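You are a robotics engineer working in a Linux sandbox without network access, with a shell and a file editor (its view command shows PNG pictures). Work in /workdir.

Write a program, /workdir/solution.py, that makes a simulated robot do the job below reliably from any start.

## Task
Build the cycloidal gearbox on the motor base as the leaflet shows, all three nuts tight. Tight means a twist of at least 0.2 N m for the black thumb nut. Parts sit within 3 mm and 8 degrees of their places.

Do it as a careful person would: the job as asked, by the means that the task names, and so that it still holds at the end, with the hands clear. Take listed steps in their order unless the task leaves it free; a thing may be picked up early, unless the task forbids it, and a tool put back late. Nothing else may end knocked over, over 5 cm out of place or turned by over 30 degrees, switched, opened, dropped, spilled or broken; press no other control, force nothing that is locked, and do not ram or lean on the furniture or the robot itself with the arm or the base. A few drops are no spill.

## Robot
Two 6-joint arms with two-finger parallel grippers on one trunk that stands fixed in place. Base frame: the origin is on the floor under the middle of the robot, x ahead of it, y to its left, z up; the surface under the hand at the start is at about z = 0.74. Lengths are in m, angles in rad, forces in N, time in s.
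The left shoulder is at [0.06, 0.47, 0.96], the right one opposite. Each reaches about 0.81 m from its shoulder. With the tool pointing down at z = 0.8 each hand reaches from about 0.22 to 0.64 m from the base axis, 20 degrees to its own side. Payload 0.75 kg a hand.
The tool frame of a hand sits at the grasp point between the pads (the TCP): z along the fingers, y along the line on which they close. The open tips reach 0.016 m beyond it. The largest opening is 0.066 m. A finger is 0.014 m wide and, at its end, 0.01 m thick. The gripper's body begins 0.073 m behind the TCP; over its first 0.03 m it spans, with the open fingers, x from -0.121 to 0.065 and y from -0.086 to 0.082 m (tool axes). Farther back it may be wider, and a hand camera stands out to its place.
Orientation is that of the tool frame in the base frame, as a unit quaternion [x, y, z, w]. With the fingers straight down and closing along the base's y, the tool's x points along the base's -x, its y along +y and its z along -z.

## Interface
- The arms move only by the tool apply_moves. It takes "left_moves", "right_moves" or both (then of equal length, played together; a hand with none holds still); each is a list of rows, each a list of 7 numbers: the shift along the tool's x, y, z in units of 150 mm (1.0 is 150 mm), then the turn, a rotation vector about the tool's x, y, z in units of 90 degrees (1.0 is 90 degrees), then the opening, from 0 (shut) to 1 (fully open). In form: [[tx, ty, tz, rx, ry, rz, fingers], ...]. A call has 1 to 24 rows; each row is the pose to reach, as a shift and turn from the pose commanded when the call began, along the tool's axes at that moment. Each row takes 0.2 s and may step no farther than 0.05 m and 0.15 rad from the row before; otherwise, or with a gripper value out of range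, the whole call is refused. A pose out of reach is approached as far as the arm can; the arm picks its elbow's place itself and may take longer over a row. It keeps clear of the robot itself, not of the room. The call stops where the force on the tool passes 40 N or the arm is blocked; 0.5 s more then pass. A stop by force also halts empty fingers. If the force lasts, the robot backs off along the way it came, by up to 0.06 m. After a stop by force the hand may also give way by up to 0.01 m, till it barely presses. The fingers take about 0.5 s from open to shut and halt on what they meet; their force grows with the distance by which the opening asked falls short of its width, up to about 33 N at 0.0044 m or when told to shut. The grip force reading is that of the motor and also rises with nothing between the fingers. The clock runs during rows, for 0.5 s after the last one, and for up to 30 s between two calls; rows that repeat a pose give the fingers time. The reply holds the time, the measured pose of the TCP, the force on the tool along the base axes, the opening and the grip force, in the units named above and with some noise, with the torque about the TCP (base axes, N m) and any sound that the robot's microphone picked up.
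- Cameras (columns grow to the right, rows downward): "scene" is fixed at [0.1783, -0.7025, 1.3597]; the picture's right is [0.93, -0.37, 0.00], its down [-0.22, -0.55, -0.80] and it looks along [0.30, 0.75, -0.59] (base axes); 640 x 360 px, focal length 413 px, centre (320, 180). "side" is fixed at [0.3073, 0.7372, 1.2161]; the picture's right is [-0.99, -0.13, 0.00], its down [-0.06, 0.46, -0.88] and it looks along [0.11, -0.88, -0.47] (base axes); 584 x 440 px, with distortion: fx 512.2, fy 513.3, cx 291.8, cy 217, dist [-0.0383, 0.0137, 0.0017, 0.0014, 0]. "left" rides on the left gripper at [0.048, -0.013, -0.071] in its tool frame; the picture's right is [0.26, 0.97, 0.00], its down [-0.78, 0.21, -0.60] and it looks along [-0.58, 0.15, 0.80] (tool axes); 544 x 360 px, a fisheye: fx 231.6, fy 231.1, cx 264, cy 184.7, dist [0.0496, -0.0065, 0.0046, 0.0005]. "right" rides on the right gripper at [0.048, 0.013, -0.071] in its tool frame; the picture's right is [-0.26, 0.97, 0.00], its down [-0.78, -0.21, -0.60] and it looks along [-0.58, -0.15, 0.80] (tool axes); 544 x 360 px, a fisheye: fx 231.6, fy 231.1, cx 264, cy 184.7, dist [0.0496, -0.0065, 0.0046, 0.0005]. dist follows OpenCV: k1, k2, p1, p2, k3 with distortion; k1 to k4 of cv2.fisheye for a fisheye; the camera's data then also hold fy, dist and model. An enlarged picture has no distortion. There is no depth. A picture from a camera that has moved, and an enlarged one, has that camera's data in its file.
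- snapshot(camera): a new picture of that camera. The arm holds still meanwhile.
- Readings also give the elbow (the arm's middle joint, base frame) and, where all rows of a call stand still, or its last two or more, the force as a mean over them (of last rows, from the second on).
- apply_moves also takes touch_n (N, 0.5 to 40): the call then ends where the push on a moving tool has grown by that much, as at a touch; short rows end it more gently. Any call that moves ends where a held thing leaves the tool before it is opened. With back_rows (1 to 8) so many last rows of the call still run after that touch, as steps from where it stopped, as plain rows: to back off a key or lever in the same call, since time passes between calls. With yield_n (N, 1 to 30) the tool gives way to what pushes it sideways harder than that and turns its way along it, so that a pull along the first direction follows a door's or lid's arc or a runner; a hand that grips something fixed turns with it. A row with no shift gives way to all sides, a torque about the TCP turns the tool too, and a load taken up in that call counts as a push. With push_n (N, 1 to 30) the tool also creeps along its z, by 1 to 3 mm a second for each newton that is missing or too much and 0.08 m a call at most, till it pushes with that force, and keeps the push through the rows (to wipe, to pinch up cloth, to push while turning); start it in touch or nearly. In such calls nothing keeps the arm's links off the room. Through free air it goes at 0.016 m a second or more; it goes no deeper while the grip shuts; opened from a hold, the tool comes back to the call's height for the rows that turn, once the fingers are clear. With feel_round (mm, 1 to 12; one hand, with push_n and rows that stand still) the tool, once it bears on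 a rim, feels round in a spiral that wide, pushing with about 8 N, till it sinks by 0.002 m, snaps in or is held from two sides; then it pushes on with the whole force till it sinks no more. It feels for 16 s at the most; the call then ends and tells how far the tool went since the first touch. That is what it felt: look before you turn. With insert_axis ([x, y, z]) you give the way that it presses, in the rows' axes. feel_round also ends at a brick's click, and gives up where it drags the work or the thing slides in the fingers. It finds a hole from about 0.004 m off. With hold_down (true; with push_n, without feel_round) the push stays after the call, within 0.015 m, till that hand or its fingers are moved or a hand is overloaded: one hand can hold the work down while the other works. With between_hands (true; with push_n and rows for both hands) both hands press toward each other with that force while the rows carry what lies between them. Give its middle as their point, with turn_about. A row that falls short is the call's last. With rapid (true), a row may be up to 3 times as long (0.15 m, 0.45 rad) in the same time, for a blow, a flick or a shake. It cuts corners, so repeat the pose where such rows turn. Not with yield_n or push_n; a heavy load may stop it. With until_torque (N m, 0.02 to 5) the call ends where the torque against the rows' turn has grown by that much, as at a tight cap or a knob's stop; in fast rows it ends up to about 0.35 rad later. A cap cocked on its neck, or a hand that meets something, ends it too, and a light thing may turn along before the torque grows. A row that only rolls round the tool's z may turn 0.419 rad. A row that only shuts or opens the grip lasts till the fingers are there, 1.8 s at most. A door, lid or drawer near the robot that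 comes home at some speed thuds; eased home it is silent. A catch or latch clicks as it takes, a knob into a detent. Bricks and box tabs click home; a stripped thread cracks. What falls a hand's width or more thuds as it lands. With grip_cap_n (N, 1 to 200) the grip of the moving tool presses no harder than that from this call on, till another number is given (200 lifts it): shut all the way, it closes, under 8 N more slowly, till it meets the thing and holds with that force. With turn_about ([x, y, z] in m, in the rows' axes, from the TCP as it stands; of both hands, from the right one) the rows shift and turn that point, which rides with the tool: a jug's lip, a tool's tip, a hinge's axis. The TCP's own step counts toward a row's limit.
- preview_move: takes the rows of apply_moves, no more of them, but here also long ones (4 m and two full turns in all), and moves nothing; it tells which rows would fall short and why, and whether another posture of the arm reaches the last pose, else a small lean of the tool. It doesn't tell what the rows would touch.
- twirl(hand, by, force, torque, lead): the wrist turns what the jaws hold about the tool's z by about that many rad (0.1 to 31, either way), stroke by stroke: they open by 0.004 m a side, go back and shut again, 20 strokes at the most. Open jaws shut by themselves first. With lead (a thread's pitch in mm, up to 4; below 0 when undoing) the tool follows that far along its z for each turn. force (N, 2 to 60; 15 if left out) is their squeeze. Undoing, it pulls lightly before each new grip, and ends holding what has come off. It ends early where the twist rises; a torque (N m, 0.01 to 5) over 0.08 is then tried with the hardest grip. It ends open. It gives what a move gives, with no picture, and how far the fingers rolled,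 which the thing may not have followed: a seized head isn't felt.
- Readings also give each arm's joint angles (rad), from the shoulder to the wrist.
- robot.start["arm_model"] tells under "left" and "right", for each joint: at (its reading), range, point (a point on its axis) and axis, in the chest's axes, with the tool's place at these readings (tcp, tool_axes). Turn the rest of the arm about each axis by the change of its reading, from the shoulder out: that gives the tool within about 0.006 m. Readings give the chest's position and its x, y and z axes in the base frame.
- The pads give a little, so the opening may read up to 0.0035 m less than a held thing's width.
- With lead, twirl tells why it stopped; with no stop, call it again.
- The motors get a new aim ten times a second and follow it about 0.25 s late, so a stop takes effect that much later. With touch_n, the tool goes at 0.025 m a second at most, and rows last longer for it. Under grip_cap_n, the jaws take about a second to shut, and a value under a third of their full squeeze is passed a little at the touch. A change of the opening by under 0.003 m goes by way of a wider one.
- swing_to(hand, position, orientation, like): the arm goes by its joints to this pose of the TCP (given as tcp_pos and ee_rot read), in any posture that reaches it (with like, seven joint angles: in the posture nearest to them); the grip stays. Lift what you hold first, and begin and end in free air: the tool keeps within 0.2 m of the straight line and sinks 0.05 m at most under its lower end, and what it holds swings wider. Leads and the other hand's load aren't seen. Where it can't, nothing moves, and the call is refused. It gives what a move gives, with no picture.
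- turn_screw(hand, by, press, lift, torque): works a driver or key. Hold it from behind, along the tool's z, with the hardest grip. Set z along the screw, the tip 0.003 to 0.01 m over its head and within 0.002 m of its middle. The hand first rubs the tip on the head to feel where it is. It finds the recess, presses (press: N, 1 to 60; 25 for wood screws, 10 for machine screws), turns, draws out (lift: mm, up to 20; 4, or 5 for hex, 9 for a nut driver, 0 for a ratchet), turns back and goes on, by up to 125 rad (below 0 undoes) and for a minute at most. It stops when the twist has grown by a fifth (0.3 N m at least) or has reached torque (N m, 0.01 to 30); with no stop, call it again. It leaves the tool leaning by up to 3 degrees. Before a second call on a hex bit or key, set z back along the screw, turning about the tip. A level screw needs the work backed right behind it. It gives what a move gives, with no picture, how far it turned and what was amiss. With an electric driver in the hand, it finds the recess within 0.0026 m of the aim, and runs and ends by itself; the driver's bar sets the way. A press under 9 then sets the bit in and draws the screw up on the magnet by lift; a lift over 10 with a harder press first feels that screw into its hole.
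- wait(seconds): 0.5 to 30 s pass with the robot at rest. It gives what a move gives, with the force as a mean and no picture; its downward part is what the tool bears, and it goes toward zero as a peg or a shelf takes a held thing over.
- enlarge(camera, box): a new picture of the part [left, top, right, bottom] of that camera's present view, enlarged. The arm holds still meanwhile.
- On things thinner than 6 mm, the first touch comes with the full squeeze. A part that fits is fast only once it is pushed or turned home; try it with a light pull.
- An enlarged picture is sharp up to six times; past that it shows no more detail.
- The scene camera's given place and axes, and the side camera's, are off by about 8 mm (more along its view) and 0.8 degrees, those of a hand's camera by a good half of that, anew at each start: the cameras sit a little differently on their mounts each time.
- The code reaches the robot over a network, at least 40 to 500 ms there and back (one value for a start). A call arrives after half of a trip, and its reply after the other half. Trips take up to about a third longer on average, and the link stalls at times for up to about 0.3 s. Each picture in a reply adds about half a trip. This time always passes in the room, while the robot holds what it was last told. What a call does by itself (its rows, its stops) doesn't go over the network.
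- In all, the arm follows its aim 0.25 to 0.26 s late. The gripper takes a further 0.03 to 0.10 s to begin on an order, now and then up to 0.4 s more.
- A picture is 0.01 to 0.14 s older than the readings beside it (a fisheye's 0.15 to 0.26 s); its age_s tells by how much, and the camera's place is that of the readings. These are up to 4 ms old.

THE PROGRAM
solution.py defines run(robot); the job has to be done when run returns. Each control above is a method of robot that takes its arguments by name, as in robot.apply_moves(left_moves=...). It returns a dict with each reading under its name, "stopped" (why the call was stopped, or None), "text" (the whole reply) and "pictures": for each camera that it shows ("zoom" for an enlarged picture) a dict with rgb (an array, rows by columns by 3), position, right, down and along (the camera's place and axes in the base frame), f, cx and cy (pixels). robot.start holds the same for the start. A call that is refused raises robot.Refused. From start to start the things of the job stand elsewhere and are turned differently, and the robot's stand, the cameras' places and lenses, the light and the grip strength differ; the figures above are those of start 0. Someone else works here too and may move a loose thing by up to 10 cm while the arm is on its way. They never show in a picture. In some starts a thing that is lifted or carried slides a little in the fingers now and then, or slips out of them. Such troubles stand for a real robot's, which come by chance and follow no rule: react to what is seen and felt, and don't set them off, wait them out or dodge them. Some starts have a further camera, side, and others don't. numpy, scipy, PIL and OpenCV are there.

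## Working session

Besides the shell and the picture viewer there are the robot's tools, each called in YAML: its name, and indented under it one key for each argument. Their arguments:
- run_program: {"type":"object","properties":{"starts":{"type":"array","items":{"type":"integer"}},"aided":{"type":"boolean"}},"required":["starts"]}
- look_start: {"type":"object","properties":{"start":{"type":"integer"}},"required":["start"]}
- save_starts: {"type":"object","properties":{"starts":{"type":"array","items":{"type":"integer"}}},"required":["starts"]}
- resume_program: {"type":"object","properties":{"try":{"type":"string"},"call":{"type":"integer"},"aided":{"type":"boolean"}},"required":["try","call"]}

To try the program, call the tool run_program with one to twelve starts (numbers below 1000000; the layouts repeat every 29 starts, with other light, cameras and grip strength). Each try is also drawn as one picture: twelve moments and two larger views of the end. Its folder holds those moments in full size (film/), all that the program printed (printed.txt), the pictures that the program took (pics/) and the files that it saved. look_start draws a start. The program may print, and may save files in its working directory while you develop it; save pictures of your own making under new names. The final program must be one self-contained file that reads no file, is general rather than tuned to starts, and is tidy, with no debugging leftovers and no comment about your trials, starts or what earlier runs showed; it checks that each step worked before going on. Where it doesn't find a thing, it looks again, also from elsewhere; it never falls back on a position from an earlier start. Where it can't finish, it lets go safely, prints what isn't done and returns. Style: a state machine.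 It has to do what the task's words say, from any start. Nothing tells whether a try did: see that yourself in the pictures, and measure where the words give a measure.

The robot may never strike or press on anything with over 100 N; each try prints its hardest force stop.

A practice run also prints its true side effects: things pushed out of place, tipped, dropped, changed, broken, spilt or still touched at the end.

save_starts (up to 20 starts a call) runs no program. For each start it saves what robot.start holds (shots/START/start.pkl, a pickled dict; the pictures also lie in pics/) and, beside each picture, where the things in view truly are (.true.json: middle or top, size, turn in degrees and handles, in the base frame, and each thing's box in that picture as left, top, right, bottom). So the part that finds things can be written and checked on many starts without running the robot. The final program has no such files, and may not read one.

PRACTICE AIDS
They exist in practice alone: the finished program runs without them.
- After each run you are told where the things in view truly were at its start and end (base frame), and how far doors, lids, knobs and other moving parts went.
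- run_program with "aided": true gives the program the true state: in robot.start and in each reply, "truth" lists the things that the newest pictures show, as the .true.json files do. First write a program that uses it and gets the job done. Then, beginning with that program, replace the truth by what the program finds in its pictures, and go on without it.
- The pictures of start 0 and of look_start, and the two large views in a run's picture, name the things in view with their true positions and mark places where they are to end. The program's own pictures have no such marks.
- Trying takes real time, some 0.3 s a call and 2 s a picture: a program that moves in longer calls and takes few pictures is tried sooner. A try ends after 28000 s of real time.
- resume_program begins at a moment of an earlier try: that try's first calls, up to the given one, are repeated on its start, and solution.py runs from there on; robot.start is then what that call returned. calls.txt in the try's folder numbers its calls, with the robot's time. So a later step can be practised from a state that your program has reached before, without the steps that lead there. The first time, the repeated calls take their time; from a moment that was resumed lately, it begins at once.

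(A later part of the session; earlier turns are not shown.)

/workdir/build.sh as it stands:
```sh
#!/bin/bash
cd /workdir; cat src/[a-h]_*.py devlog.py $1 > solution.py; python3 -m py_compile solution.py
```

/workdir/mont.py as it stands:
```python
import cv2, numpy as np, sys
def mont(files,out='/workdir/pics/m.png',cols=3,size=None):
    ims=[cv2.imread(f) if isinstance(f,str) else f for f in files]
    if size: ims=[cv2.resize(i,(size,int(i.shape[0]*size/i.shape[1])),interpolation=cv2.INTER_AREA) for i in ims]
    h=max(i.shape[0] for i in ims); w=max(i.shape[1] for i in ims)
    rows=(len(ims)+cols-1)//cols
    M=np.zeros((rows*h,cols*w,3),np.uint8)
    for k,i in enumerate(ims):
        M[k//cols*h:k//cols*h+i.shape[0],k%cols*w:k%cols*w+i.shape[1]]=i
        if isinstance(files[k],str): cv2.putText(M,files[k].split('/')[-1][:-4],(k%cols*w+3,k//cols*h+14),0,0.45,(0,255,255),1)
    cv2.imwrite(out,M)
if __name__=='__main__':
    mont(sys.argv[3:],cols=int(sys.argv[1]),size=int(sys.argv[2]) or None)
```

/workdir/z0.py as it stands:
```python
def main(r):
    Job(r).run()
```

```bash
cd /workdir && cat src/e_find.py src/f_plan.py
```

```text
# ---------------------------------------------------------------- finding things

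def find_ring(view):
    """Looks all over a view for the base's ring of seven dark holes."""
    step = 0.002
    plane = np.stack(np.meshgrid(np.arange(0.15, 0.8, step), np.arange(-0.45, 0.45, step), TABLE + PLATE,
                                 indexing="ij"), -1)[:, :, 0]
    pixels = view.project(plane)
    top = view.sample(view.tones(), pixels).mean(-1)
    dark = np.clip(cv2.GaussianBlur(top, (0, 0), 4) - cv2.GaussianBlur(top, (0, 0), 1.3), -0.1, 0.15) * view.shows(pixels)
    dark -= cv2.GaussianBlur(dark, (0, 0), 4)
    rings = []
    for size in (0.92, 0.96, 1.0, 1.04, 1.08):
        for yaw in np.arange(-4, 5) * 2 * np.pi / 63:
            holes = np.round(HOLES @ rot_z(yaw)[:2, :2].T * size * MM / step).astype(int)
            darkness = np.array([np.roll(dark, -hole, (0, 1)) for hole in holes])
            darkness = darkness.mean(0) - 0.7 * darkness.std(0)
            middle = plane.reshape(-1, 3)[darkness.argmax()]
            rings.append((darkness.max(), Pose(view.pose.p + (middle - view.pose.p) / size, rot_z(yaw))))
    return max(rings, key=lambda found: found[0])[1]


def fit_base(view, ring):
    """The ring of holes is the same after a seventh of a turn: the posts tell which turn is right."""
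    fits = [Fit(BASE, [view], ring @ Pose(R=rot_z(k * 2 * np.pi / 7)), [0.01] * 3 + [0.06] * 3, (2.5, 2, 1.5, 1, 0.7, 0.4))
            for k in range(7)]
    return max(fits, key=lambda fit: fit.score)


def fit_roughly_known(view, shape, guesses, reach):
    """Fits the base within reach of one of some guesses."""
    guess = scan(shape, [view], guesses, grid(reach, 0.003), 0.003)[0]
    guess = Fit(shape, [view], guess, [0.01] * 3 + [0.05] * 3, (3, 2.5, 2, 1.5, 1, 0.7)).pose
    return Fit(shape, [view], guess, [0.005] * 3 + [0.03] * 3, (0.7, 0.4, 0.25))


def find_fingers(arm):
    """Fits the fingertips in their own hand's camera."""
    view = arm.photograph((arm.tool(UP * 0.012), arm.width / 2 + 0.014))
    view.pose = arm.mount()
    view.covered[:] = 0
    shape = fingers_shape(arm.width)
    shifts = np.concatenate([grid(0.014, 0.001) + [0, 0, z] for z in np.arange(-0.018, 0.019, 0.0015)])
    guess = scan(shape, [view], [Pose()], shifts, 0.001)[0]
    return view, Fit(shape, [view], guess, [0.005] * 3 + [0.01] * 3, (1, 0.6, 0.3, 0.2))


def fit_resting(view, thing, reach, solids):
    """Fits a part that rests within reach of where it is thought to be."""
    shape, turns = thing.kind.shape, thing.kind.spins(0.07)
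    spread = np.array([0.003, 0.003, 0.002, 0.01, 0.01, 0.001])
    pose = scan(shape, [view], [thing.pose], grid(reach, 0.001), 0.001, solids)[0]
    if len(turns) > 1:
        pose = Fit(shape, [view], pose, spread, (1, 0.6), solids).pose
        pose = scan(shape, [view], [pose @ spin for spin in turns], grid(0.001, 0.0005), 0.0004, solids)[0]
        spread[5] = 0.1
    return Fit(shape, [view], pose, spread, (1, 0.6, 0.3, 0.15), solids)


def fit_gripped(view, kind, tool, held, solids):
    """Fits a part between the fingers. It can only have slid, or swung about the line on which they close."""
    axis = held.R[:, 2] * [1, 0, 1] / length(held.R[::2, 2])
    guess = tool @ Pose(held.p * [1, 0, 1], turn(np.cross(held.R[:, 2], axis)) @ held.R)
    axes = tool.R @ np.array([np.cross([0, 1, 0], axis), [0, 1, 0], axis]).T
    spread = np.array([0.002, 0.0004, 0.002, 0.01, 0.04, 0.05 if kind.symmetry else 0.001])
    prior = np.kron(np.eye(2), axes) @ np.diag(spread ** -2) @ np.kron(np.eye(2), axes).T
    pivot = Pose(UP * kind.grip_height)
    swung = [(guess @ pivot).nudged(np.r_[0, 0, 0, axes[:, 1] * angle]) @ pivot.inverse() for angle in np.arange(-9, 10) * 0.07]
    slid = scan(kind.shape, [view], swung, grid(0.01, 0.001)[:, [0, 2, 1]] @ axes.T, 0.0007, solids)[0]
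    still, moved = (Fit(kind.shape, [view], pose, prior, (1.5, 1, 0.6, 0.3, 0.15), solids) for pose in (guess, slid))
    return moved if moved.score > still.score + 0.05 else still


def fit_seated(view, kind, seat, solids):
    """Fits a part that is on its seat, or stuck somewhere above it."""
    pose = scan(kind.shape, [view], [seat], np.arange(-0.008, 0.03, 0.0005)[:, None] * seat.R[:, 2], 0.0005, solids)[0]
    spread = [0.0003, 0.0003, 0.002, 0.01, 0.01, 0.02 if kind.symmetry else 0.001]
    return Fit(kind.shape, [view], pose, spread, (1, 0.6, 0.3, 0.2), solids)


class TableTop:
    """What some views show on the table. Their median, seen from straight above, tells where to look closer."""

    STEP = 0.002
    WOOD = np.array([0.23, 0.01, -0.35])

    def __init__(self, views, station, solids):
        self.views, self.solids = views, solids
        xs, ys = np.arange(-0.215, 0.255, self.STEP), np.arange(-0.345, 0.395, self.STEP)
        self.places = np.stack(np.meshgrid(station[0] + xs, station[1] + ys, TABLE + 0.013, indexing="ij"), -1)[:, :, 0]
        layers = []
        for view in views:
            pixels = view.project(self.places)
            seen = view.shows(pixels) & (length(self.places - view.pose.p) < 0.55)
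            seen[seen] = ~hidden(self.places[seen], view.pose.p, solids[:1])
            tones = view.sample(view.tones(), pixels)
            layers.append(np.ma.array(tones - np.median(tones[seen], 0), mask=np.repeat(~seen, 3)))
        self.tones = np.ma.median(np.ma.array(layers), 0).filled(0).astype(np.float32)

    def wood(self):
        """Points on top of the roller holder."""
        mask = np.uint8(length(self.tones - self.WOOD) < 0.22)
        for operation in (cv2.MORPH_CLOSE, cv2.MORPH_OPEN):
            mask = cv2.morphologyEx(mask, operation, np.ones((9, 9)), borderValue=0)
        return self.places[::3, ::3][cv2.dilate(mask, np.ones((3, 3)))[::3, ::3] > 0] + UP * 0.005

    def spots(self, kind):
        """Places that have this kind's tint, the most marked first."""
        blur = kind.grip_width / 3 / self.STEP
        inner, outer = (cv2.GaussianBlur(self.tones, (0, 0), factor * blur) for factor in (1, 2.5))
        marked = (inner - outer) @ kind.tint / (kind.tint @ kind.tint)
        peaks = (marked == cv2.dilate(marked, np.ones((9, 9)))) & (marked > 0.15)
        peaks &= length(inner - kind.tint) < max(0.5, 0.5 * length(kind.tint))
        return self.places[peaks][np.argsort(-marked[peaks])]

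    def match(self, kind, spot):
        """The pose near a spot at which a part's edges show best, and how clearly."""
        views = [view for view in self.views
                 if view.shows(view.project(spot[None]))[0] and not hidden(spot[None], view.pose.p, self.solids)[0]]
        views = sorted(views, key=lambda view: length(view.pose.p - spot))[:6]
        poses = [Pose([*spot[:2], TABLE]) @ spin for spin in kind.spins(7 if kind is CAM else 0.15)]
        if not views:
            return poses[0], 0.0
        pose, score = scan(kind.shape, views, poses, grid(0.005 + kind.height / 5, 0.0015), 0.001, self.solids)
        return pose, score / kind.clarity

    def find(self, kind, count, taken, refuted, least):
        """Up to so many parts of a kind, away from the points that other things take.

        A place counts for less each time that a close look has refuted it."""
        spots = [spot for spot in self.spots(kind) if length(taken[:, :2] - spot[:2]).min() > 0.008][:count * 2 + 6]
        matches, things = [], []
        for pose, clarity in (self.match(kind, spot) for spot in spots):
            doubts = sum(other.kind is kind and length(other.pose.p - pose.p) < 0.012 for other in refuted)
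            matches.append((clarity * 0.75 ** doubts, pose))
        for clarity, pose in sorted(matches, key=lambda match: -match[0]):
            if clarity > least and all(length(pose.p - thing.pose.p) > 1.5 * kind.radius for thing in things):
                things.append(Thing(kind, pose))
        return things[:count]


# ---------------------------------------------------------------- room for the hand

def box_corners(xs, ys, zs):
    return np.array([[x, y, z] for x in xs for y in ys for z in zs]) * MM


# The fingers' rail, the camera, the housing opposite it, and the wrist.
BODY = [np.r_[box_corners((-20, 20), (-76, 76), (-72, -98)), box_corners((-36, 34), (-50, 50), (-94, -98))],
        box_corners((20, 67), (-24, 24), (-71, -95)), box_corners((-115, -30), (-28, 28), (-85, -135)),
        box_corners((-38, 32), (-32, 32), (-98, -240))]


class Room:
    """What stands at the station, as points."""

    def __init__(self, station, points):
        self.origin, self.points = np.r_[station[:2], TABLE], points

    def free_places(self, radius):
        """Places on the table that leave room round a part, the handiest first."""
        places = self.origin + grid(0.24, 0.02)
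        places = places[abs(places[:, 0] - self.origin[0] + 0.02) < 0.17 - radius / 2]
        gaps = np.array([length(self.points[:, :2] - place[:2]).min() for place in places]) - radius
        chosen = []
        for k in np.argsort(length(places[:, :2] - [0.33, 0]) - 5 * np.minimum(gaps, 0.04)):
            if gaps[k] > 0.015 and all(length(places[k] - other) > 0.07 for other in chosen):
                chosen.append(places[k])
        return chosen


class Hand:
    """The hand's bulk at one opening."""

    def __init__(self, width):
        pieces = [*finger_hulls(width), *BODY]
        planes = [np.unique(ConvexHull(piece).equations.round(6), axis=0) for piece in pieces]
        self.firsts = np.cumsum([0] + [len(faces) for faces in planes[:-1]])
        self.planes, self.corners = np.concatenate(planes), np.concatenate(pieces)

    def crowding(self, room, tool):
        """A cost that rises steeply as the hand nears a thing, the table or the station's bounds."""
        points = tool.inverse()(room.points)
        near = points[(abs(points - [-0.02, 0, -0.11]) < [0.11, 0.09, 0.14]).all(1)]
        ahead, aside, up = (tool(self.corners) - room.origin).T
        heights = near @ self.planes[:, :3].T + self.planes[:, 3]
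        things = np.maximum.reduceat(heights, self.firsts, 1).min(initial=min(up.min() + 0.004, 0.014))
        leaflet = (0.22 - ahead) * 0.87 + up * 0.5
        neighbours = np.maximum(0.35 - abs(aside), up - 0.22)
        bounds = min(leaflet.min(), neighbours.min())
        return np.exp(min(2 - things / 0.002, 9)) + np.exp(min(-1 - bounds / 0.015, 9))


# ---------------------------------------------------------------- choosing grips

HEADINGS = np.arange(36) * np.pi / 18
TILTS = np.arange(-2, 11) / 10
OPEN_BY, RELEASE_BY = 0.012, 0.005
REGRIP_COST = 1.5


def grip_on(kind, heading, tilt, rise=0.0):
    """The tool's pose in the axes of the part that it grips."""
    axes = leaning(heading, tilt)
    return Pose(UP * (kind.grip_height + 0.003 * abs(tilt) + rise) - axes @ TIP * MM, axes)


def spun(steps):
    return Pose(R=rot_z(HEADINGS[steps]))


class Stance:
    """A part at one pose, with the cost of each grip on it by arm, tilt and heading.

    onward is what it costs to go on from here, for each turn that the part may be put down in."""

    def __init__(self, arms, room, kind, pose, is_seat=False):
        self.room, self.pose, self.is_seat = room, pose, is_seat
        self.hand = Hand(kind.grip_width + (RELEASE_BY if is_seat else OPEN_BY))
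        grips = [[grip_on(kind, heading, tilt) for heading in HEADINGS] for tilt in TILTS]
        self.costs = np.array([[[self.cost(arm, grip) for grip in row] for row in grips] for arm in arms])
        self.onward = np.where(np.arange(len(HEADINGS)) * kind.symmetry % len(HEADINGS) == 0, 0, np.inf)

    def cost(self, arm, grip):
        tool = self.pose @ grip
        strain = arm.strain(tool)
        if strain == np.inf:
            return strain
        slant = np.arccos(np.clip(-tool.R[2, 2], -1, 1))
        poor_view = 2 * slant ** 2 + 2 * max(0, tool.R[2, 0]) + 25 * self.is_seat * max(0, slant - 0.4) ** 2
        return strain + 0.3 * arm.strain(tool.shifted(UP * 0.07)) + poor_view + self.hand.crowding(self.room, tool)

    def turned(self, steps):
        """The costs for the part turned by so many heading steps."""
        return np.roll(self.costs, -steps, -1)

    def prospects(self):
        """For each grip, the least cost of putting the part here and going on."""
        return np.min([self.turned(steps) + cost for steps, cost in enumerate(self.onward)], 0)


class Route:
    """Where a part may be carried: to its seat, or where that is awkward to a stop on the table for a new grip."""

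    def __init__(self, arms, room, kind, seat):
        self.arms, self.room, self.kind = arms, room, kind
        self.seat = Stance(arms, room, kind, seat, is_seat=True)
        self.ends, self.has_stops = [self.seat], False

    def add_stops(self):
        for place in [] if self.has_stops else self.room.free_places(self.kind.radius)[:6]:
            stop, prospects = Stance(self.arms, self.room, self.kind, Pose(place)), self.seat.prospects()
            stop.onward = [REGRIP_COST + min((stop.turned(k) + prospects).min(), 99) for k in range(len(HEADINGS))]
            self.ends.append(stop)
        self.has_stops = True

    def avoid_seat(self):
        self.add_stops()
        self.ends = [end for end in self.ends if not end.is_seat]

    def choose_grip(self, start, arm_there=None):
        """The arm and the grip to take the part with. An arm that is there already rather stays as it is."""
        if arm_there:
            axes = start.pose.R.T @ arm_there.tool.R
            start.costs += [[[0.1 * length(turn_of(leaning(heading, tilt) @ axes.T)) if arm is arm_there else 0.5
                              for heading in HEADINGS] for tilt in TILTS] for arm in self.arms]
        if (start.costs + self.seat.prospects()).min() > 3:
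            self.add_stops()
        ways = [(start.costs + end.turned(steps) + cost, end, steps) for end in self.ends for steps, cost in enumerate(end.onward)]
        costs, end, steps = min(ways, key=lambda way: way[0].min(), default=(np.array(np.inf), None, 0))
        if costs.min() == np.inf:
            raise Trouble("the %s is out of reach" % self.kind.name)
        which, row, column = np.unravel_index(costs.argmin(), costs.shape)
        arm, first = self.arms[which], np.array([HEADINGS[column], TILTS[row], 0.0])

        def total(x):
            grip = grip_on(self.kind, *x)
            return min(start.cost(arm, grip) + end.cost(arm, spun(steps) @ grip) + 200 * x[2], 1e5)

        highest = self.kind.height - self.kind.grip_height - 0.007
        best = minimize(total, first, method="Nelder-Mead", bounds=[(None, None), (None, None), (0, highest)],
                        options={"initial_simplex": first + np.r_[[[0, 0, 0]], np.diag([0.08, 0.05, highest / 2])], "maxfev": 80})
        if best.fun > 60:
            raise Trouble("there is no room to grip the %s" % self.kind.name)
        return arm, grip_on(self.kind, *best.x)

    def choose_goal(self, arm, grip):
        """For the grip as it turned out: the stance to go to, and the part's turn there."""
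        for _ in range(2):
            ways = [(end.cost(arm, spun(steps) @ grip) + cost, end, spun(steps))
                    for end in self.ends for steps, cost in enumerate(end.onward) if cost < np.inf]
            cost, end, spin = min(ways, key=lambda way: way[0], default=(np.inf, None, None))
            if cost < 5:
                break
            self.add_stops()
        if cost > 200:
            raise Trouble("there is no place to put the %s" % self.kind.name)
        return end, spin


def turned_about(pose, centre, angle):
    return Pose(centre, rot_z(angle)) @ pose.shifted(-centre)


def screwing_pose(arms, head):
    """The arm, and its most upright tool pose, to turn a nut whose head is there."""
    ways = []
    for arm, tilt in itertools.product(arms, np.arange(0, 0.6, 0.02)):
        tool = Pose(head, leaning(arm.heading(head), tilt)) @ Pose(-UP * NUT_DEPTH)
        poses = [tool.shifted(UP * 0.025), turned_about(tool, head, 0.6), turned_about(tool, head, -0.6)]
        ways.append((sum(arm.strain(pose) for pose in poses) + 30 * tilt ** 2, arm, tool))
    return min(ways, key=lambda way: way[0])[1:]
```

```bash
cd /workdir && cat src/g_job.py devlog.py
```

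```text
# ---------------------------------------------------------------- the job

# Camera places for the left arm, mirrored for the right: to find the base, and from the base to learn the arm's errors.
FIRST_EYES = np.array([[0.2, 0.05, 1.1], [0.26, 0.16, 1.12], [0.24, -0.06, 1.08]])
ROUND_EYES = np.array([[-0.21, 0.19, 0.27], [-0.03, 0.3, 0.27], [0.11, 0.2, 0.26], [-0.13, -0.03, 0.2], [-0.06, 0.13, 0.17]])
# From the middle of the station, with the hand's heading and tilt: to look over the table.
TABLE_EYES = [([-0.11, 0.1, 0.28], 0.0, -0.12), ([0.03, 0.13, 0.28], 0.3, -0.05),
              ([0.08, 0.33, 0.28], -1.4, 0.0), ([-0.04, 0.33, 0.28], -1.7, 0.0)]
SURE, LIKELY = 0.6, 0.45
SETBACKS_PER_PART = 8
STROKE, SHORT_STROKE, NUT_OPENING = 5.2, 1.1, 0.035
# Readings of the twist on a nut in N m: it bears on the cover, it is tight where the fingers slip, it is surely tight.
BEARING, TIGHT, SURELY_TIGHT = 0.14, 0.24, 0.29


class Job:
    """The state machine. Each state is a method that returns the next one."""

    def __init__(self, robot):
        self.robot = robot
        self.arms = [Arm(robot, name) for name in ("right", "left")]
        self.steps = leaflet_steps()
        self.gearbox = base_shape()
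        self.base = self.seen = self.station = self.holder = None
        self.views, self.loose, self.built, self.refuted = [], [], [], []
        self.thing = self.seat = self.route = self.grip = self.held = self.goal = self.nut_height = None
        self.setbacks = self.surveys = 0

    def run(self, state=None):
        state = state or self.prepare
        while state:
            try:
                state = state()
            except (Trouble, self.robot.Refused) as trouble:
                print("Setback:", trouble)
                self.setbacks += 1
                state = self.recover if self.setbacks <= SETBACKS_PER_PART else self.give_up

    # States: getting to know the station.

    def prepare(self):
        """Learns where the base is and how each arm errs."""
        for arm in self.arms:
            self.arm = arm
            arm.swing(arm.rest_pose())
            arm.parked = True
        for arm in self.arms:
            self.use(arm)
            self.calibrate_arm(arm)
            self.overlook(arm, self.base.p)
        self.station = self.base.p
        return self.take_stock

    def survey(self):
        """Finds the base again and looks over the table anew, each time from a little elsewhere."""
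        self.surveys += 1
        self.views = []
        for arm in sorted(self.arms, key=lambda other: other is not self.arm):
            self.use(arm)
            arm.opening = 1.0
            for eye in ROUND_EYES[[0, 2]]:
                arm.travel(arm.gaze(self.base.p + eye * [1, arm.side, 1], self.base.p))
                self.views.append((arm, arm.photograph()))
                if len(self.views) == 1:
                    self.relocate_base(self.views[0][1])
            self.overlook(arm, self.station + np.r_[polar(0.025, 2.4 * self.surveys), 0])
        return self.take_stock

    def take_stock(self):
        """Finds the parts that are still needed in the wide views."""
        top = TableTop([arm.register(view) for arm, view in self.views], self.station, placed(BASE_DRUMS, self.base))
        self.views, self.holder = [], top.wood()
        self.loose = [thing for thing in self.loose if thing.pose.p[2] > TABLE + PLATE / 2]
        for kind in KINDS:
            wanted = sum(seat.kind is kind for step in self.steps for seat in step) - len(self.things(kind))
            if wanted > 0:
                self.loose += top.find(kind, wanted, self.room().points, self.refuted, 0.9 - 0.04 * self.setbacks)
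        return self.choose

    # States: fetching a part.

    def choose(self):
        """Pairs the parts of the leaflet's next step with their seats, and takes the easiest pair."""
        if not self.steps:
            return self.finish
        seats = self.steps[0]
        kind = seats[0].kind
        things = self.things(kind)
        if not things:
            raise Trouble("no %s is found" % kind.name)
        starts = [self.stance(thing) for thing in things]
        routes = [Route(self.arms, self.room(), kind, self.base @ seat.pose) for seat in seats]
        costs = np.array([[min((start.costs + route.seat.prospects()).min(), 6) + 0.01 * min(start.costs.min(), 99)
                           for route in routes] for start in starts])
        row, column = min(zip(*linear_sum_assignment(costs)), key=lambda pair: costs[pair])
        self.thing, self.seat, self.route = things[row], seats[column], routes[column]
        arm, self.grip = self.route.choose_grip(starts[row])
        self.use(arm)
        return self.approach

    def approach(self):
        """Looks at the part from just above. What that shows may call for another grip, and so another look."""
        for _ in range(3):
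            self.arm.opening = (self.thing.kind.grip_width + OPEN_BY) / SPAN
            self.arm.travel(self.over_thing(max(0.02, 0.062 - self.thing.kind.height)))
            self.examine(0.015)
            arm, self.grip = self.route.choose_grip(self.stance(self.thing), self.arm)
            if arm is self.arm and length(self.over_thing(0).minus(arm.tool)[3:]) < 0.2:
                return self.take
            self.use(arm)
        raise Trouble("the %s looks different from each side" % self.thing.kind.name)

    def take(self):
        arm, thing = self.arm, self.thing
        arm.go((self.over_thing(0.007), 0.05))
        self.examine(0.005)
        miss = arm.go((self.over_thing(0.005), 0.02), (thing.pose @ self.grip, 0.03))
        if length(miss[:3]) > 0.005:
            raise Trouble("the fingers do not get round the %s" % thing.kind.name)
        arm.set_width(0)
        self.loose.remove(thing)
        self.held = arm.tool.inverse() @ thing.pose
        arm.lift(0.04)
        return self.bring

    def bring(self):
        """Sees how the part lies in the fingers, and carries it to where that grip serves best."""
        self.check_hold()
        stance, spin = self.route.choose_goal(self.arm, self.held.inverse())
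        if not stance.is_seat:
            self.goal = stance.pose @ spin
            self.arm.travel(self.holding(self.goal, 0.06))
            return self.set_down
        self.goal = self.seat.pose @ spin
        self.arm.travel(self.holding(self.base @ self.goal, max(0.066, self.seat.entry + 0.015) - self.goal.p[2]))
        return self.insert

    def set_down(self):
        self.check_hold()
        self.arm.go((self.holding(self.goal, 0.006), 0.05), (self.holding(self.goal, -0.003), 0.015))
        self.loose.append(Thing(self.thing.kind, self.goal))
        self.let_go()
        return self.choose if self.route.seat in self.route.ends else self.survey

    # States: building a part in.

    def insert(self):
        """Lines the part up with its seat by sight, and lowers it in short stages as long as it follows."""
        arm, name = self.arm, self.thing.kind.name
        height = self.seat.entry - self.goal.p[2]
        arm.go((self.holding(self.sight()[1] @ self.goal, height + 0.004), 0.03))
        seat = self.sight()[1] @ self.goal
        arm.go((self.holding(seat, height + 0.002), 0.01))
        for stage in np.linspace(height + 0.002, -0.003, int((height + 0.005) / 0.008) + 2)[1:]:
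            if arm.go((self.holding(seat, stage), 0.015))[2] > 0.005:
                break
        seat = self.sight()[1] @ self.goal
        short = (seat.inverse() @ arm.tool @ self.held).p[2]
        if short > 0.002:
            raise Trouble("the %s stops %.0f mm short of its seat" % (name, short / MM))
        self.let_go()
        return self.inspect

    def inspect(self):
        kind = self.thing.kind
        fit, height = self.measure(self.goal)
        if height > self.goal.p[2] + 0.002:
            self.loose.append(Thing(kind, fit.pose))
            raise Trouble("the %s does not stay down on its seat" % kind.name)
        if kind is NUT:
            self.nut_height = height
            return self.screw
        return self.complete(self.goal)

    def screw(self):
        """Runs the nut down with long strokes of the wrist, stopping short of the cover."""
        tool = self.approach_nut()
        arm, before = self.arm, self.nut_height
        turns = (before - NUT_HOME) / NUT_PITCH
        if turns < 0.55:
            self.goal = tool
            return self.tighten
        angle = 2 * np.pi * (0.9 * turns - 0.15)
        count = int(angle / STROKE) + 1
        arm.go((tool.shifted(UP * 0.02), 0.02), (tool, 0.03))
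        for stroke in range(count):
            arm.roll(-angle / count * (1 if stroke else 0.5))
            self.grip_nut(12)
            arm.roll(angle / count)
            bears = arm.twist() > BEARING
            arm.set_width(NUT_OPENING)
            if bears:
                break
        arm.roll(-angle / count / 2)
        arm.lift(0.025)
        self.nut_height = self.measure(self.nut_pose())[1]
        if before - self.nut_height < 0.2 * (before - NUT_HOME) and not bears:
            raise Trouble("the nut does not run down its stud")
        if not bears:
            return self.screw
        self.goal = self.approach_nut()
        return self.tighten

    def tighten(self):
        """Turns the nut about its own axis in short strokes with the hardest grip, reading the twist at each step."""
        arm, tool = self.arm, self.goal
        centre = tool(UP * NUT_DEPTH)
        arm.go((tool.shifted(UP * 0.02), 0.02), (tool, 0.03))
        for _ in range(7):
            angle, twists = -SHORT_STROKE / 2, [0.0]
            arm.go((turned_about(tool, centre, -angle), 0.1))
            self.grip_nut(200)
            while angle < SHORT_STROKE / 2 and twists[-1] < SURELY_TIGHT:
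                angle += 0.11 if max(twists) > BEARING else 0.28
                arm.go((turned_about(tool, centre, -angle).shifted(-UP * 0.002), 0.08))
                twists.append(arm.twist())
            arm.set_width(NUT_OPENING)
            if twists[-1] >= SURELY_TIGHT or sum(twist > TIGHT for twist in twists) >= 4:
                break
        else:
            raise Trouble("the nut does not get tight")
        arm.go((tool, 0.1), (tool.shifted(UP * 0.025), 0.05))
        self.nut_height = self.measure(self.nut_pose())[1]
        if self.nut_height > NUT_HOME + 0.001:
            raise Trouble("the nut is stuck above the cover")
        return self.complete(self.nut_pose())

    def complete(self, pose):
        self.built.append(Thing(self.seat.kind, pose))
        self.gearbox.include(self.seat.kind.shape, pose)
        self.steps[0].remove(self.seat)
        self.steps = [step for step in self.steps if step]
        self.setbacks, self.nut_height = 0, None
        return self.choose

    # States: setbacks and the end.

    def recover(self):
        """Gets the hand clear and picks the job up where it stands."""
        self.back_off()
        if self.station is None:
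            return self.prepare
        if self.held:
            if self.setbacks % 3 == 0:
                self.route.avoid_seat()
            return self.bring
        return self.survey if self.nut_height is None else self.screw

    def give_up(self):
        for action in (self.back_off, self.put_aside, self.back_off, *(arm.park for arm in self.arms)):
            try:
                action()
            except (Trouble, self.robot.Refused) as trouble:
                print("While stopping:", trouble)
        print("Not done:", ", ".join("%d x %s" % (len(step), step[0].kind.name) for step in self.steps) or "clearing the hands")

    def finish(self):
        for arm in self.arms:
            self.arm = arm
            arm.park()
        print("The gearbox is built and its three nuts are tight.")

    # Looking.

    def calibrate_arm(self, arm):
        """Finds the base and sights it, and the fingers, from all round."""
        mirror = np.array([1, arm.side, 1])
        for eye in FIRST_EYES:
            arm.travel(arm.gaze(eye * mirror, self.base.p if self.base else [0.45, -0.03, 0.8], 0.15), 1.0)
            if not arm.sighted("fingers"):
                self.learn(*find_fingers(arm), "fingers")
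            self.views.append((arm, arm.photograph()))
            ring = find_ring(self.views[-1][1])
            view = arm.photograph((ring.p, 0.075))
            self.learn(view, fit_base(view, ring), "base")
            if arm.sighted("base"):
                break
        else:
            raise Trouble("the motor base is not found")
        for eye in ROUND_EYES:
            arm.travel(arm.gaze(self.base.p + eye * mirror, self.base.p))
            if arm.sighted("fingers") < 2:
                self.learn(*find_fingers(arm), "fingers")
            self.views.append((arm, arm.photograph()))
            view = arm.photograph((self.base.p, 0.085))
            self.learn(view, fit_roughly_known(view, BASE, [self.base], 0.04), "base")
        if arm.sighted("base") < 4 or not arm.sighted("fingers"):
            raise Trouble("the %s camera does not see well enough" % arm.name)

    def learn(self, view, fit, landmark):
        if fit.score > SURE and fit.count > (200 if landmark == "base" else 60):
            self.arm.note(view, fit, landmark)
            if landmark == "base":
                self.base = calibrate(self.arms, self.base or fit.pose)
            else:
                calibrate([self.arm], self.base or Pose())

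    def overlook(self, arm, middle):
        for eye, heading, tilt in TABLE_EYES:
            arm.travel(arm.eye_at(middle + np.multiply(eye, [1, arm.side, 1]), leaning(heading * arm.side, tilt)))
            self.views.append((arm, arm.photograph()))

    def relocate_base(self, wide_view):
        fit = fit_roughly_known(self.arm.photograph((self.base.p, 0.085)), self.gearbox, [self.base], 0.012)
        if fit.score < SURE:
            guess = scan(self.gearbox, [wide_view], [self.base], grid(0.13, 0.004), 0.003)[0]
            turns = [guess @ Pose(R=rot_z(angle)) for angle in np.arange(0, 2 * np.pi, 0.06)]
            moved = fit_roughly_known(self.arm.photograph((guess.p, 0.085)), self.gearbox, turns, 0.009)
            fit = moved if moved.score > fit.score + 0.05 else fit
        if fit.score < LIKELY:
            raise Trouble("the motor base is not found")
        self.base = standing(fit.pose.p, fit.pose.yaw)

    def examine(self, reach):
        thing = self.thing
        fit = fit_resting(self.arm.photograph(thing.ball(reach)), thing, reach, placed(self.gearbox.solids, self.base))
        if fit.score < 0.5:
            self.loose.remove(thing)
            self.refuted.append(Thing(thing.kind, thing.pose))
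            raise Trouble("the %s is not where it was seen" % thing.kind.name)
        thing.pose = Pose(fit.pose.p, rot_z(fit.pose.yaw))

    def check_hold(self, view=None):
        """Makes sure that the part is still in the fingers, and measures how it lies there."""
        arm, kind = self.arm, self.thing.kind
        if not arm.grips(kind.grip_width):
            raise Trouble("the %s is not in the fingers" % kind.name)
        view = view or arm.photograph(Thing(kind, arm.tool @ self.held).ball(0.01))
        fit = fit_gripped(view, kind, arm.tool, self.held, placed(self.gearbox.solids, self.base))
        if fit.score < LIKELY:
            raise Trouble("the %s is not seen in the fingers" % kind.name)
        self.held = arm.tool.inverse() @ fit.pose

    def sight(self):
        """One picture of the gearbox and of what the hand holds. Returns it with the base's pose in it."""
        arm, balls, solids = self.arm, [(self.base.p + UP * 0.01, 0.062)], []
        if self.held:
            balls.append(Thing(self.thing.kind, arm.tool @ self.held).ball(0.0))
        view = arm.photograph(*balls)
        if self.held:
            self.check_hold(view)
            solids = placed(self.thing.kind.shape.solids + np.array([0, 0, 0.0015, 0, 0]), arm.tool @ self.held)
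        fit = Fit(self.gearbox, [view], self.base, [0.004] * 3 + [0.015] * 3, (2.5, 2, 1.5, 1, 0.6, 0.3, 0.2), solids)
        if fit.score < LIKELY:
            raise Trouble("the base is not where it was seen")
        self.base = standing(fit.pose.p, fit.pose.yaw)
        return view, fit.pose

    def measure(self, seat):
        """Fits the part on its seat. Returns the fit and the part's height over the base."""
        view, self.seen = self.sight()
        fit = fit_seated(view, self.seat.kind, self.seen @ seat, placed(self.gearbox.solids, self.seen))
        if fit.score < LIKELY:
            self.nut_height = None
            raise Trouble("the %s is not on its seat" % self.seat.kind.name)
        return fit, self.seen.inverse()(fit.pose.p)[2]

    # Helpers.

    def things(self, kind):
        return [thing for thing in self.loose if thing.kind is kind]

    def room(self, without=None):
        on_base = np.concatenate([rings(BASE_DRUMS), *(thing.points() for thing in self.built)])
        loose = [thing.points() for thing in self.loose if thing is not without]
        return Room(self.station, np.concatenate([self.base(on_base), self.holder, *loose]))

    def stance(self, thing):
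        return Stance(self.arms, self.room(without=thing), thing.kind, thing.pose)

    def use(self, arm):
        """Only one arm is over the table at a time."""
        if arm is not self.arm:
            self.arm.park()
        self.arm = arm

    def over_thing(self, clearance):
        """The gripping pose, raised till the fingertips are so far over the part."""
        tool = self.thing.pose @ self.grip
        return tool.shifted(UP * (self.thing.points()[:, 2].max() + clearance - tool(TIP * MM)[2]))

    def holding(self, pose, height):
        """The tool's pose that holds the part so far over a pose."""
        return pose @ Pose(UP * height) @ self.held.inverse()

    def let_go(self):
        kind, self.held = self.thing.kind, None
        self.arm.set_width(kind.grip_width + RELEASE_BY)
        self.arm.lift(kind.height - kind.grip_height + 0.025)

    def nut_pose(self):
        return Pose([*self.seat.pose.p[:2], self.nut_height])

    def approach_nut(self):
        """Goes over the nut on its stud and measures it. Returns the tool's pose for turning it."""
        arm, tool = screwing_pose(self.arms, (self.base @ self.nut_pose())(UP * NUT_HEAD))
        self.use(arm)
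        arm.opening = NUT_OPENING / SPAN
        arm.travel(tool.shifted(UP * 0.025))
        self.nut_height = self.measure(self.nut_pose())[1]
        return tool.shifted((self.seen @ self.nut_pose())(UP * NUT_HEAD) - tool(UP * NUT_DEPTH))

    def grip_nut(self, force):
        self.arm.set_width(0, force)
        if not self.arm.grips(NUT.grip_width):
            raise Trouble("the fingers do not close on the nut")

    def back_off(self):
        """Lets go of anything but a part that is being carried, and raises the hand."""
        arm = self.arm
        arm.read(self.robot.wait(seconds=0.5))
        if self.held and not arm.grips(self.thing.kind.grip_width):
            self.held = None
        if not self.held and arm.opening == 0:
            arm.set_width(arm.width + 0.008)
        arm.withdraw()

    def put_aside(self):
        if self.held:
            self.route.avoid_seat()
            stance, spin = self.route.choose_goal(self.arm, self.held.inverse())
            self.arm.travel(self.holding(stance.pose @ spin, 0.06))
            self.arm.go((self.holding(stance.pose @ spin, -0.002), 0.03))
            self.let_go()


def run(robot):
    Job(robot).run()

# ---- development only
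import pickle as _pickle, time as _time, traceback as _tb, os as _os
np.set_printoptions(suppress=True,precision=4,linewidth=200)
class Logged:
    def __init__(s,robot):
        s.r=robot; s.start=robot.start; s.Refused=robot.Refused; s.log=[('start',{},s.strip(robot.start),0)]; s.notes=[]; s.t0=_time.time(); s.truth={}; s.see(robot.start)
    def see(s,r):
        t=r.get('truth') or []
        if isinstance(t,dict): t=t.get('things',[])
        s.last_truth=t or getattr(s,'last_truth',[])
    def strip(s,r):
        r=dict(r)
        if r.get('pictures'): r['pictures']={k:{a:b for a,b in p.items() if a!='rgb'} for k,p in r['pictures'].items()}
        return r
    def __getattr__(s,name):
        if name.startswith('__'): raise AttributeError(name)
        def f(**k):
            try: r=getattr(s.r,name)(**k)
            except s.Refused as e:
                s.log.append((name,k,{'refused':str(e)},_time.time()-s.t0)); raise
            s.see(r); s.log.append((name,k,s.strip(r),_time.time()-s.t0)); return r
        return f
    def n(s): return len(s.log)-1
    def keep(s,**k): s.notes.append(dict(n=s.n(),**k))
    def save(s): open('log.pkl','wb').write(_dumps((s.log,s.notes)))
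    def checkpoint(s,job,name=None): open('ck_%s.pkl'%(name or s.n()),'wb').write(_dumps(job)); s.save()
class _P(_pickle.Pickler):
    def persistent_id(s,o):
        if isinstance(o,Logged): return ('robot',)
        if isinstance(o,Kind): return ('g',o.name.upper())
        if isinstance(o,type) and globals().get(o.__name__) is o and o.__module__==Pose.__module__: return ('g',o.__name__)
def _dumps(x):
    import io; b=io.BytesIO(); _P(b,2).dump(x); return b.getvalue()
def _loads(path,robot=None,G=None):
    class U(_pickle.Unpickler):
        def persistent_load(s,i): return robot if i[0]=='robot' else (G or globals())[i[1]]
    return U(open(path,'rb')).load()
LOGGED=None; _LINES=[]; _print=print; _VERBOSE=True
def say(*a,end=' '): _LINES.append(' '.join(str(x) for x in a)+end)
def _mm(v): return '('+','.join('%.1f'%x for x in np.atleast_1d(v)*1e3)+')'
def print(*a,**k):
    if LOGGED: say('\n***',*a); _print(LOGGED.n(),*a,**k)
    else: _print(*a,**k)
def run(robot):
    global LOGGED
    LOGGED=r=Logged(robot)
    try: main(r)
    except Exception: print(_tb.format_exc()[-1500:])
    finally: r.save(); print('calls',r.n(),'real %.0f s'%(_time.time()-r.t0)); open('trace.txt','w').write(''.join(_LINES))
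def _wrap(owner,name,after=None,before=None):
    old=getattr(owner,name) if owner else globals()[name]
    def new(*a,**k):
        if LOGGED and before: before(*a,**k)
        out=old(*a,**k)
        if LOGGED and after: after(out,*a,**k)
        return out
    new.__name__=name
    setattr(owner,name,new) if owner else globals().__setitem__(name,new)
_wrap(Arm,'photograph',lambda v,s,*a:setattr(v,'call',s.robot.n()))
def _note(tag,v,shape,pose,score,solids=()): LOGGED.keep(tag=tag,call=v.call,view=(v.pose,v.q,v.width,v.turn,cv2.imencode('.png',v.covered)[1]),items=[(shape,pose)],score=score,solids=solids)
_wrap(Job,'learn',before=lambda s,v,f,l:say(l[0]+'%.2f/%d'%(f.score,f.count)))
_wrap(None,'fit_resting',lambda f,v,t,reach,so:(say('look %.2f'%f.score,_mm(f.pose.minus(t.pose)[[0,1,2,5]])),_note('look',v,t.kind,f.pose,f.score,so)))
_wrap(None,'fit_gripped',lambda f,v,k,tool,held,so:(say('hand %.2f'%f.score,_mm((tool.inverse()@f.pose).minus(held)[[0,1,2,4,5]])),_note('hand',v,k,f.pose,f.score,so)))
_wrap(None,'fit_seated',lambda f,v,k,seat,so:(say('seated %.2f'%f.score,_mm(f.pose.minus(seat)[[0,1,2,5]])),_note('seated',v,k,f.pose,f.score,so)))
_FITS=[]
_wrap(Fit,'__init__',lambda o,s,*a,**k:_FITS.__setitem__(slice(None),[s]))
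def _sighted(out,s):
    f=_FITS[0]; _note('base',out[0],None,f.pose,f.score); say('base %.2f/%d'%(f.score,f.count),_mm(f.pose.minus(s._before)[:3]))
    if s.held: say('off',_mm((f.pose.inverse()@s.arm.tool@s.held).minus(s.goal)))
_wrap(Job,'sight',_sighted,lambda s:setattr(s,'_before',s.base))
_wrap(Arm,'go',lambda m,s,*a:say('go',_mm(m[:3])))
_wrap(Arm,'set_width',lambda m,s,*a:say('w%.1f'%(s.width*1e3)))
_wrap(Arm,'twist',lambda m,s:say('T%.2f/%.2f'%(s.torque[2],s.torque@s.tool.R[:,2]/s.tool.R[2,2])))
_wrap(Route,'choose_grip',lambda o,s,st,*a:say('plan',o[0].name,'tilt %.2f cost %.1f'%(np.arccos(-o[1].R[2,2]),st.cost(*o))))
_wrap(Route,'choose_goal',lambda o,s,arm,g:say('seat' if o[0].is_seat else 'stop','%.1f'%o[0].cost(arm,o[1]@g)))
def _state(name):
    def before(s):
        if name in ('choose','screw','tighten','recover'):
            route,s.route=s.route,(None if name=='choose' else s.route); LOGGED.checkpoint(s); s.route=route; open('trace.txt','w').write(''.join(_LINES))
        say('\n%s%d t%.0f %s'%('' if name=='choose' else '  ',LOGGED.n(),_time.time()-LOGGED.t0,name))
        if name=='approach': say(s.thing.kind.name,s.thing.pose.p[:2].round(3))
    _wrap(Job,name,(lambda o,s:say([(t.kind.name[:2],*t.pose.p[:2].round(3).tolist()) for t in s.loose])) if name=='take_stock' else None,before)
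for _n in 'prepare survey take_stock choose approach take bring set_down insert inspect screw tighten recover give_up finish'.split(): _state(_n)
def resumed(r,path):
    j=_loads(path,r)
    for a in j.arms: a.read({**r.start,'stopped':None})
    return j
```

```bash
cd /workdir && ./build.sh z0.py && cat dev.py | head -60
```

```text
import pickle,glob,os,sys,time
for f in sorted(glob.glob('/workdir/src/[a-h]_*.py')): exec(compile(open(f).read(),f,'exec'))
exec(open('/workdir/devlog.py').read())
from mont import mont
np.set_printoptions(suppress=True,precision=4,linewidth=200)
def draw(view,items,k=1,g=0.7,solids=()):
    im=(255*(view.rgb[:,:,::-1]/255.)**g).astype(np.uint8); im=cv2.resize(im,None,fx=k,fy=k,interpolation=cv2.INTER_CUBIC)
    for n,(shape,pose) in enumerate(items):
        for u in outline_in(view,shape,pose,solids)[1]: cv2.circle(im,tuple(np.round(((u+.5)*k-.5)*16).astype(int).tolist()),14,[(0,0,255),(0,255,255),(255,255,0),(255,0,255)][n%4],-1,cv2.LINE_AA,4)
    return im
def crop(im,view,p,r,k=1,size=500):
    u=(view.project(p)+.5)*k; R=r*view.scale(p)*k
    return cv2.warpAffine(im,np.array([[size/2/R,0,size/2-u[0]*size/2/R],[0,size/2/R,size/2-u[1]*size/2/R]]),(size,size),flags=cv2.INTER_LINEAR)
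def load(run):
    d=glob.glob(f'/workdir/runs/{run:03d}_*')[0] if isinstance(run,int) else run
    log,notes=_loads(d+'/log.pkl'); fs=sorted(glob.glob(d+'/pics/*.png'),key=lambda f:int(os.path.basename(f).split('_')[0])); 
    first=[f for f in fs if os.path.basename(f).startswith('000_')]; rest=fs[len(fs)-sum(len(l[2].get('pictures') or {}) for l in log[1:]):]; i=0
    for n,(name,k,r,t) in enumerate(log):
        for cam,p in (r.get('pictures') or {}).items():
            if n==0: p['file']=d+f'/pics/000_{cam}.png'
            else: p['file']=rest[i]; i+=1
    return log,notes
def pic(log,n,cam=None):
    P=log[n][2]['pictures']; p=dict(P[cam] if cam else list(P.values())[0]); p['rgb']=cv2.imread(p['file'])[:,:,::-1]; return p
loads=_loads

def noted(run,tags=None):
    log,notes=load(run); out=[]
    for n in notes:
        if 'view' in n and (tags is None or n['tag'] in tags):
            k=n['n']
            while not log[k][2].get('pictures'): k-=1
            v=View(pic(log,k),n['view'][0]); v.q,v.width,v.turn=n['view'][1:4]; v.note=n; v.call=k
            if len(n['view'])>4: v.covered=cv2.imdecode(n['view'][4],0)
            out.append(v)
    return out
def shot(v,size=400,items=None,r=None,k=2):
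    items=items or [(getattr(s,'shape',s),p) for s,p in v.note['items']]
    kind,p=v.note['items'][-1]; h=getattr(kind,'height',0); r=r or max(getattr(kind,'radius',.068),h/2)*1.25
    im=crop(draw(v,items,k),v,p(UP*h/2),r,k,size); cv2.putText(im,'%d %s'%(v.call,v.note['tag']),(2,12),0,.45,(0,255,255)); return im
if 'Job' not in globals():
    class Job: pass
```

run_program:
  starts: [0,2]

```text
start 0: the program ran to its end; ended at 1391 s after 625 calls; force stops 0; side effects: none; picture: runs/035_start0/film.png
truly, at the start (base frame, m): brass cam middle [0.54, 0.023, 0.751], turned -177.0 degrees; steel roller middle [0.558, 0.071, 0.758], turned 154.0 degrees; steel roller middle [0.594, -0.047, 0.758], turned -143.0 degrees; steel roller middle [0.372, 0.137, 0.758], turned 85.0 degrees; steel roller middle [0.263, 0.263, 0.758], turned 33.0 degrees; steel roller middle [0.471, 0.227, 0.758], turned -117.0 degrees; steel roller middle [0.456, 0.162, 0.758], turned 78.0 degrees; steel roller middle [0.307, -0.178, 0.758], turned 161.0 degrees; green lobed disc middle [0.571, 0.144, 0.751], turned 97.0 degrees; purple output flange middle [0.585, 0.218, 0.768], turned 169.0 degrees; clear cover middle [0.553, -0.266, 0.75], turned -169.0 degrees; black thumb nut middle [0.274, -0.278, 0.748], turned -58.0 degrees; black thumb nut middle [0.232, -0.179, 0.748], turned 15.0 degrees; black thumb nut middle [0.407, -0.147, 0.748], turned 166.0 degrees; roller holder middle [0.29, 0.17, 0.749], turned -90.0 degrees; motor base middle [0.405, -0.02, 0.795], turned -90.0 degrees
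truly, at the end (base frame, m): brass cam middle [0.405, -0.021, 0.815], turned -88.0 degrees; steel roller middle [0.437, -0.01, 0.812], turned 136.0 degrees; steel roller middle [0.431, -0.038, 0.812], turned -61.0 degrees; steel roller middle [0.227, -0.045, 0.758], turned 67.0 degrees; steel roller middle [0.405, -0.051, 0.812], turned -18.0 degrees; steel roller middle [0.418, 0.012, 0.812], turned -136.0 degrees; steel roller middle [0.372, -0.012, 0.812], turned 72.0 degrees; steel roller middle [0.38, -0.04, 0.812], turned 173.0 degrees; green lobed disc middle [0.571, 0.144, 0.751], turned 97.0 degrees; purple output flange middle [0.585, 0.218, 0.768], turned 169.0 degrees; clear cover middle [0.553, -0.266, 0.75], turned -169.0 degrees; black thumb nut middle [0.274, -0.278, 0.748], turned -58.0 degrees; black thumb nut middle [0.232, -0.179, 0.748], turned 15.0 degrees; blue lock pin middle [0.281, 0.458, 0.755], turned -90.0 degrees; brass collet middle [0.285, -0.49, 0.766], turned -90.0 degrees; pin rest middle [0.283, 0.48, 0.748], turned -90.0 degrees
103 Setback: the roller stops 11 mm short of its seat
157 Setback: the roller stops 2 mm short of its seat
169 Setback: the roller stops 4 mm short of its seat
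181 Setback: the roller stops 5 mm short of its seat
240 Setback: the roller stops 2 mm short of its seat
298 Setback: the roller stops 3 mm short of its seat
350 Setback: no roller is found
381 Setback: no roller is found
413 Setback: no roller is found
445 Setback: no roller is found
483 Setback: the roller is not where it was seen
516 Setback: no roller is found
547 Setback: no roller is found
579 Setback: no roller is found
618 Setback: the roller is not where it was seen
621 While stopping: it found no way there; nothing moved
625 Not done: 1 x roller, 1 x disc, 1 x flange, 1 x cover, 3 x nut
625 calls 625 real 1944 s

start 2: the program ran to its end; ended at 1988 s after 1092 calls; force stops 0; side effects: none; picture: runs/035_start2/film.png
truly, at the start (base frame, m): brass cam middle [0.29, -0.073, 0.751], turned 2.0 degrees; steel roller middle [0.563, 0.045, 0.758], turned -54.0 degrees; steel roller middle [0.445, 0.192, 0.758], turned 160.0 degrees; steel roller middle [0.354, -0.099, 0.758], turned -62.0 degrees; steel roller middle [0.442, -0.214, 0.758], turned -56.0 degrees; steel roller middle [0.518, 0.142, 0.758], turned -152.0 degrees; steel roller middle [0.404, 0.184, 0.758], turned -136.0 degrees; steel roller middle [0.455, 0.123, 0.758], turned 133.0 degrees; green lobed disc middle [0.442, 0.277, 0.751], turned -116.0 degrees; purple output flange middle [0.638, 0.107, 0.768], turned -82.0 degrees; clear cover middle [0.574, -0.16, 0.75], turned 18.0 degrees; black thumb nut middle [0.396, -0.162, 0.748], turned 53.0 degrees; black thumb nut middle [0.624, -0.054, 0.748], turned 171.0 degrees; black thumb nut middle [0.293, 0.032, 0.748], turned -11.0 degrees; roller holder middle [0.34, 0.22, 0.749], turned -90.0 degrees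; motor base middle [0.455, 0.03, 0.795], turned -90.0 degrees
truly, at the end (base frame, m): brass cam middle [0.468, 0.022, 0.815], turned -109.0 degrees; steel roller middle [0.501, 0.02, 0.812], turned -42.0 degrees; steel roller middle [0.492, 0.047, 0.812], turned 155.0 degrees; steel roller middle [0.486, -0.004, 0.812], turned -58.0 degrees; steel roller middle [0.457, -0.007, 0.812], turned -77.0 degrees; steel roller middle [0.441, 0.042, 0.812], turned 168.0 degrees; steel roller middle [0.466, 0.056, 0.812], turned -149.0 degrees; steel roller middle [0.438, 0.014, 0.812], turned 126.0 degrees; green lobed disc middle [0.469, 0.022, 0.815], turned -171.0 degrees; purple output flange middle [0.469, 0.024, 0.834], turned -112.0 degrees; clear cover middle [0.467, 0.037, 0.842], turned 10.0 degrees; black thumb nut middle [0.424, -0.013, 0.846], turned 22.0 degrees; black thumb nut middle [0.523, -0.001, 0.854], turned -167.0 degrees; black thumb nut middle [0.459, 0.081, 0.846], turned -53.0 degrees; brass collet middle [0.335, -0.44, 0.766], turned -90.0 degrees; blue lock pin middle [0.331, 0.508, 0.755], turned -90.0 degrees
103 Setback: the roller stops 2 mm short of its seat
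217 Setback: the roller stops 3 mm short of its seat
276 Setback: the flange is not where it was seen
474 Setback: the nut does not get tight
555 Setback: the nut does not get tight
633 Setback: the nut does not get tight
671 Setback: the fingers do not close on the nut
871 Setback: the fingers do not close on the nut
881 Setback: the fingers do not close on the nut
888 Setback: the nut is not on its seat
922 Setback: no nut is found
954 Setback: no nut is found
987 Setback: no nut is found
1019 Setback: no nut is found
1051 Setback: no nut is found
1084 Setback: no nut is found
1092 Not done: 1 x nut
1092 calls 1092 real 4662 s
```

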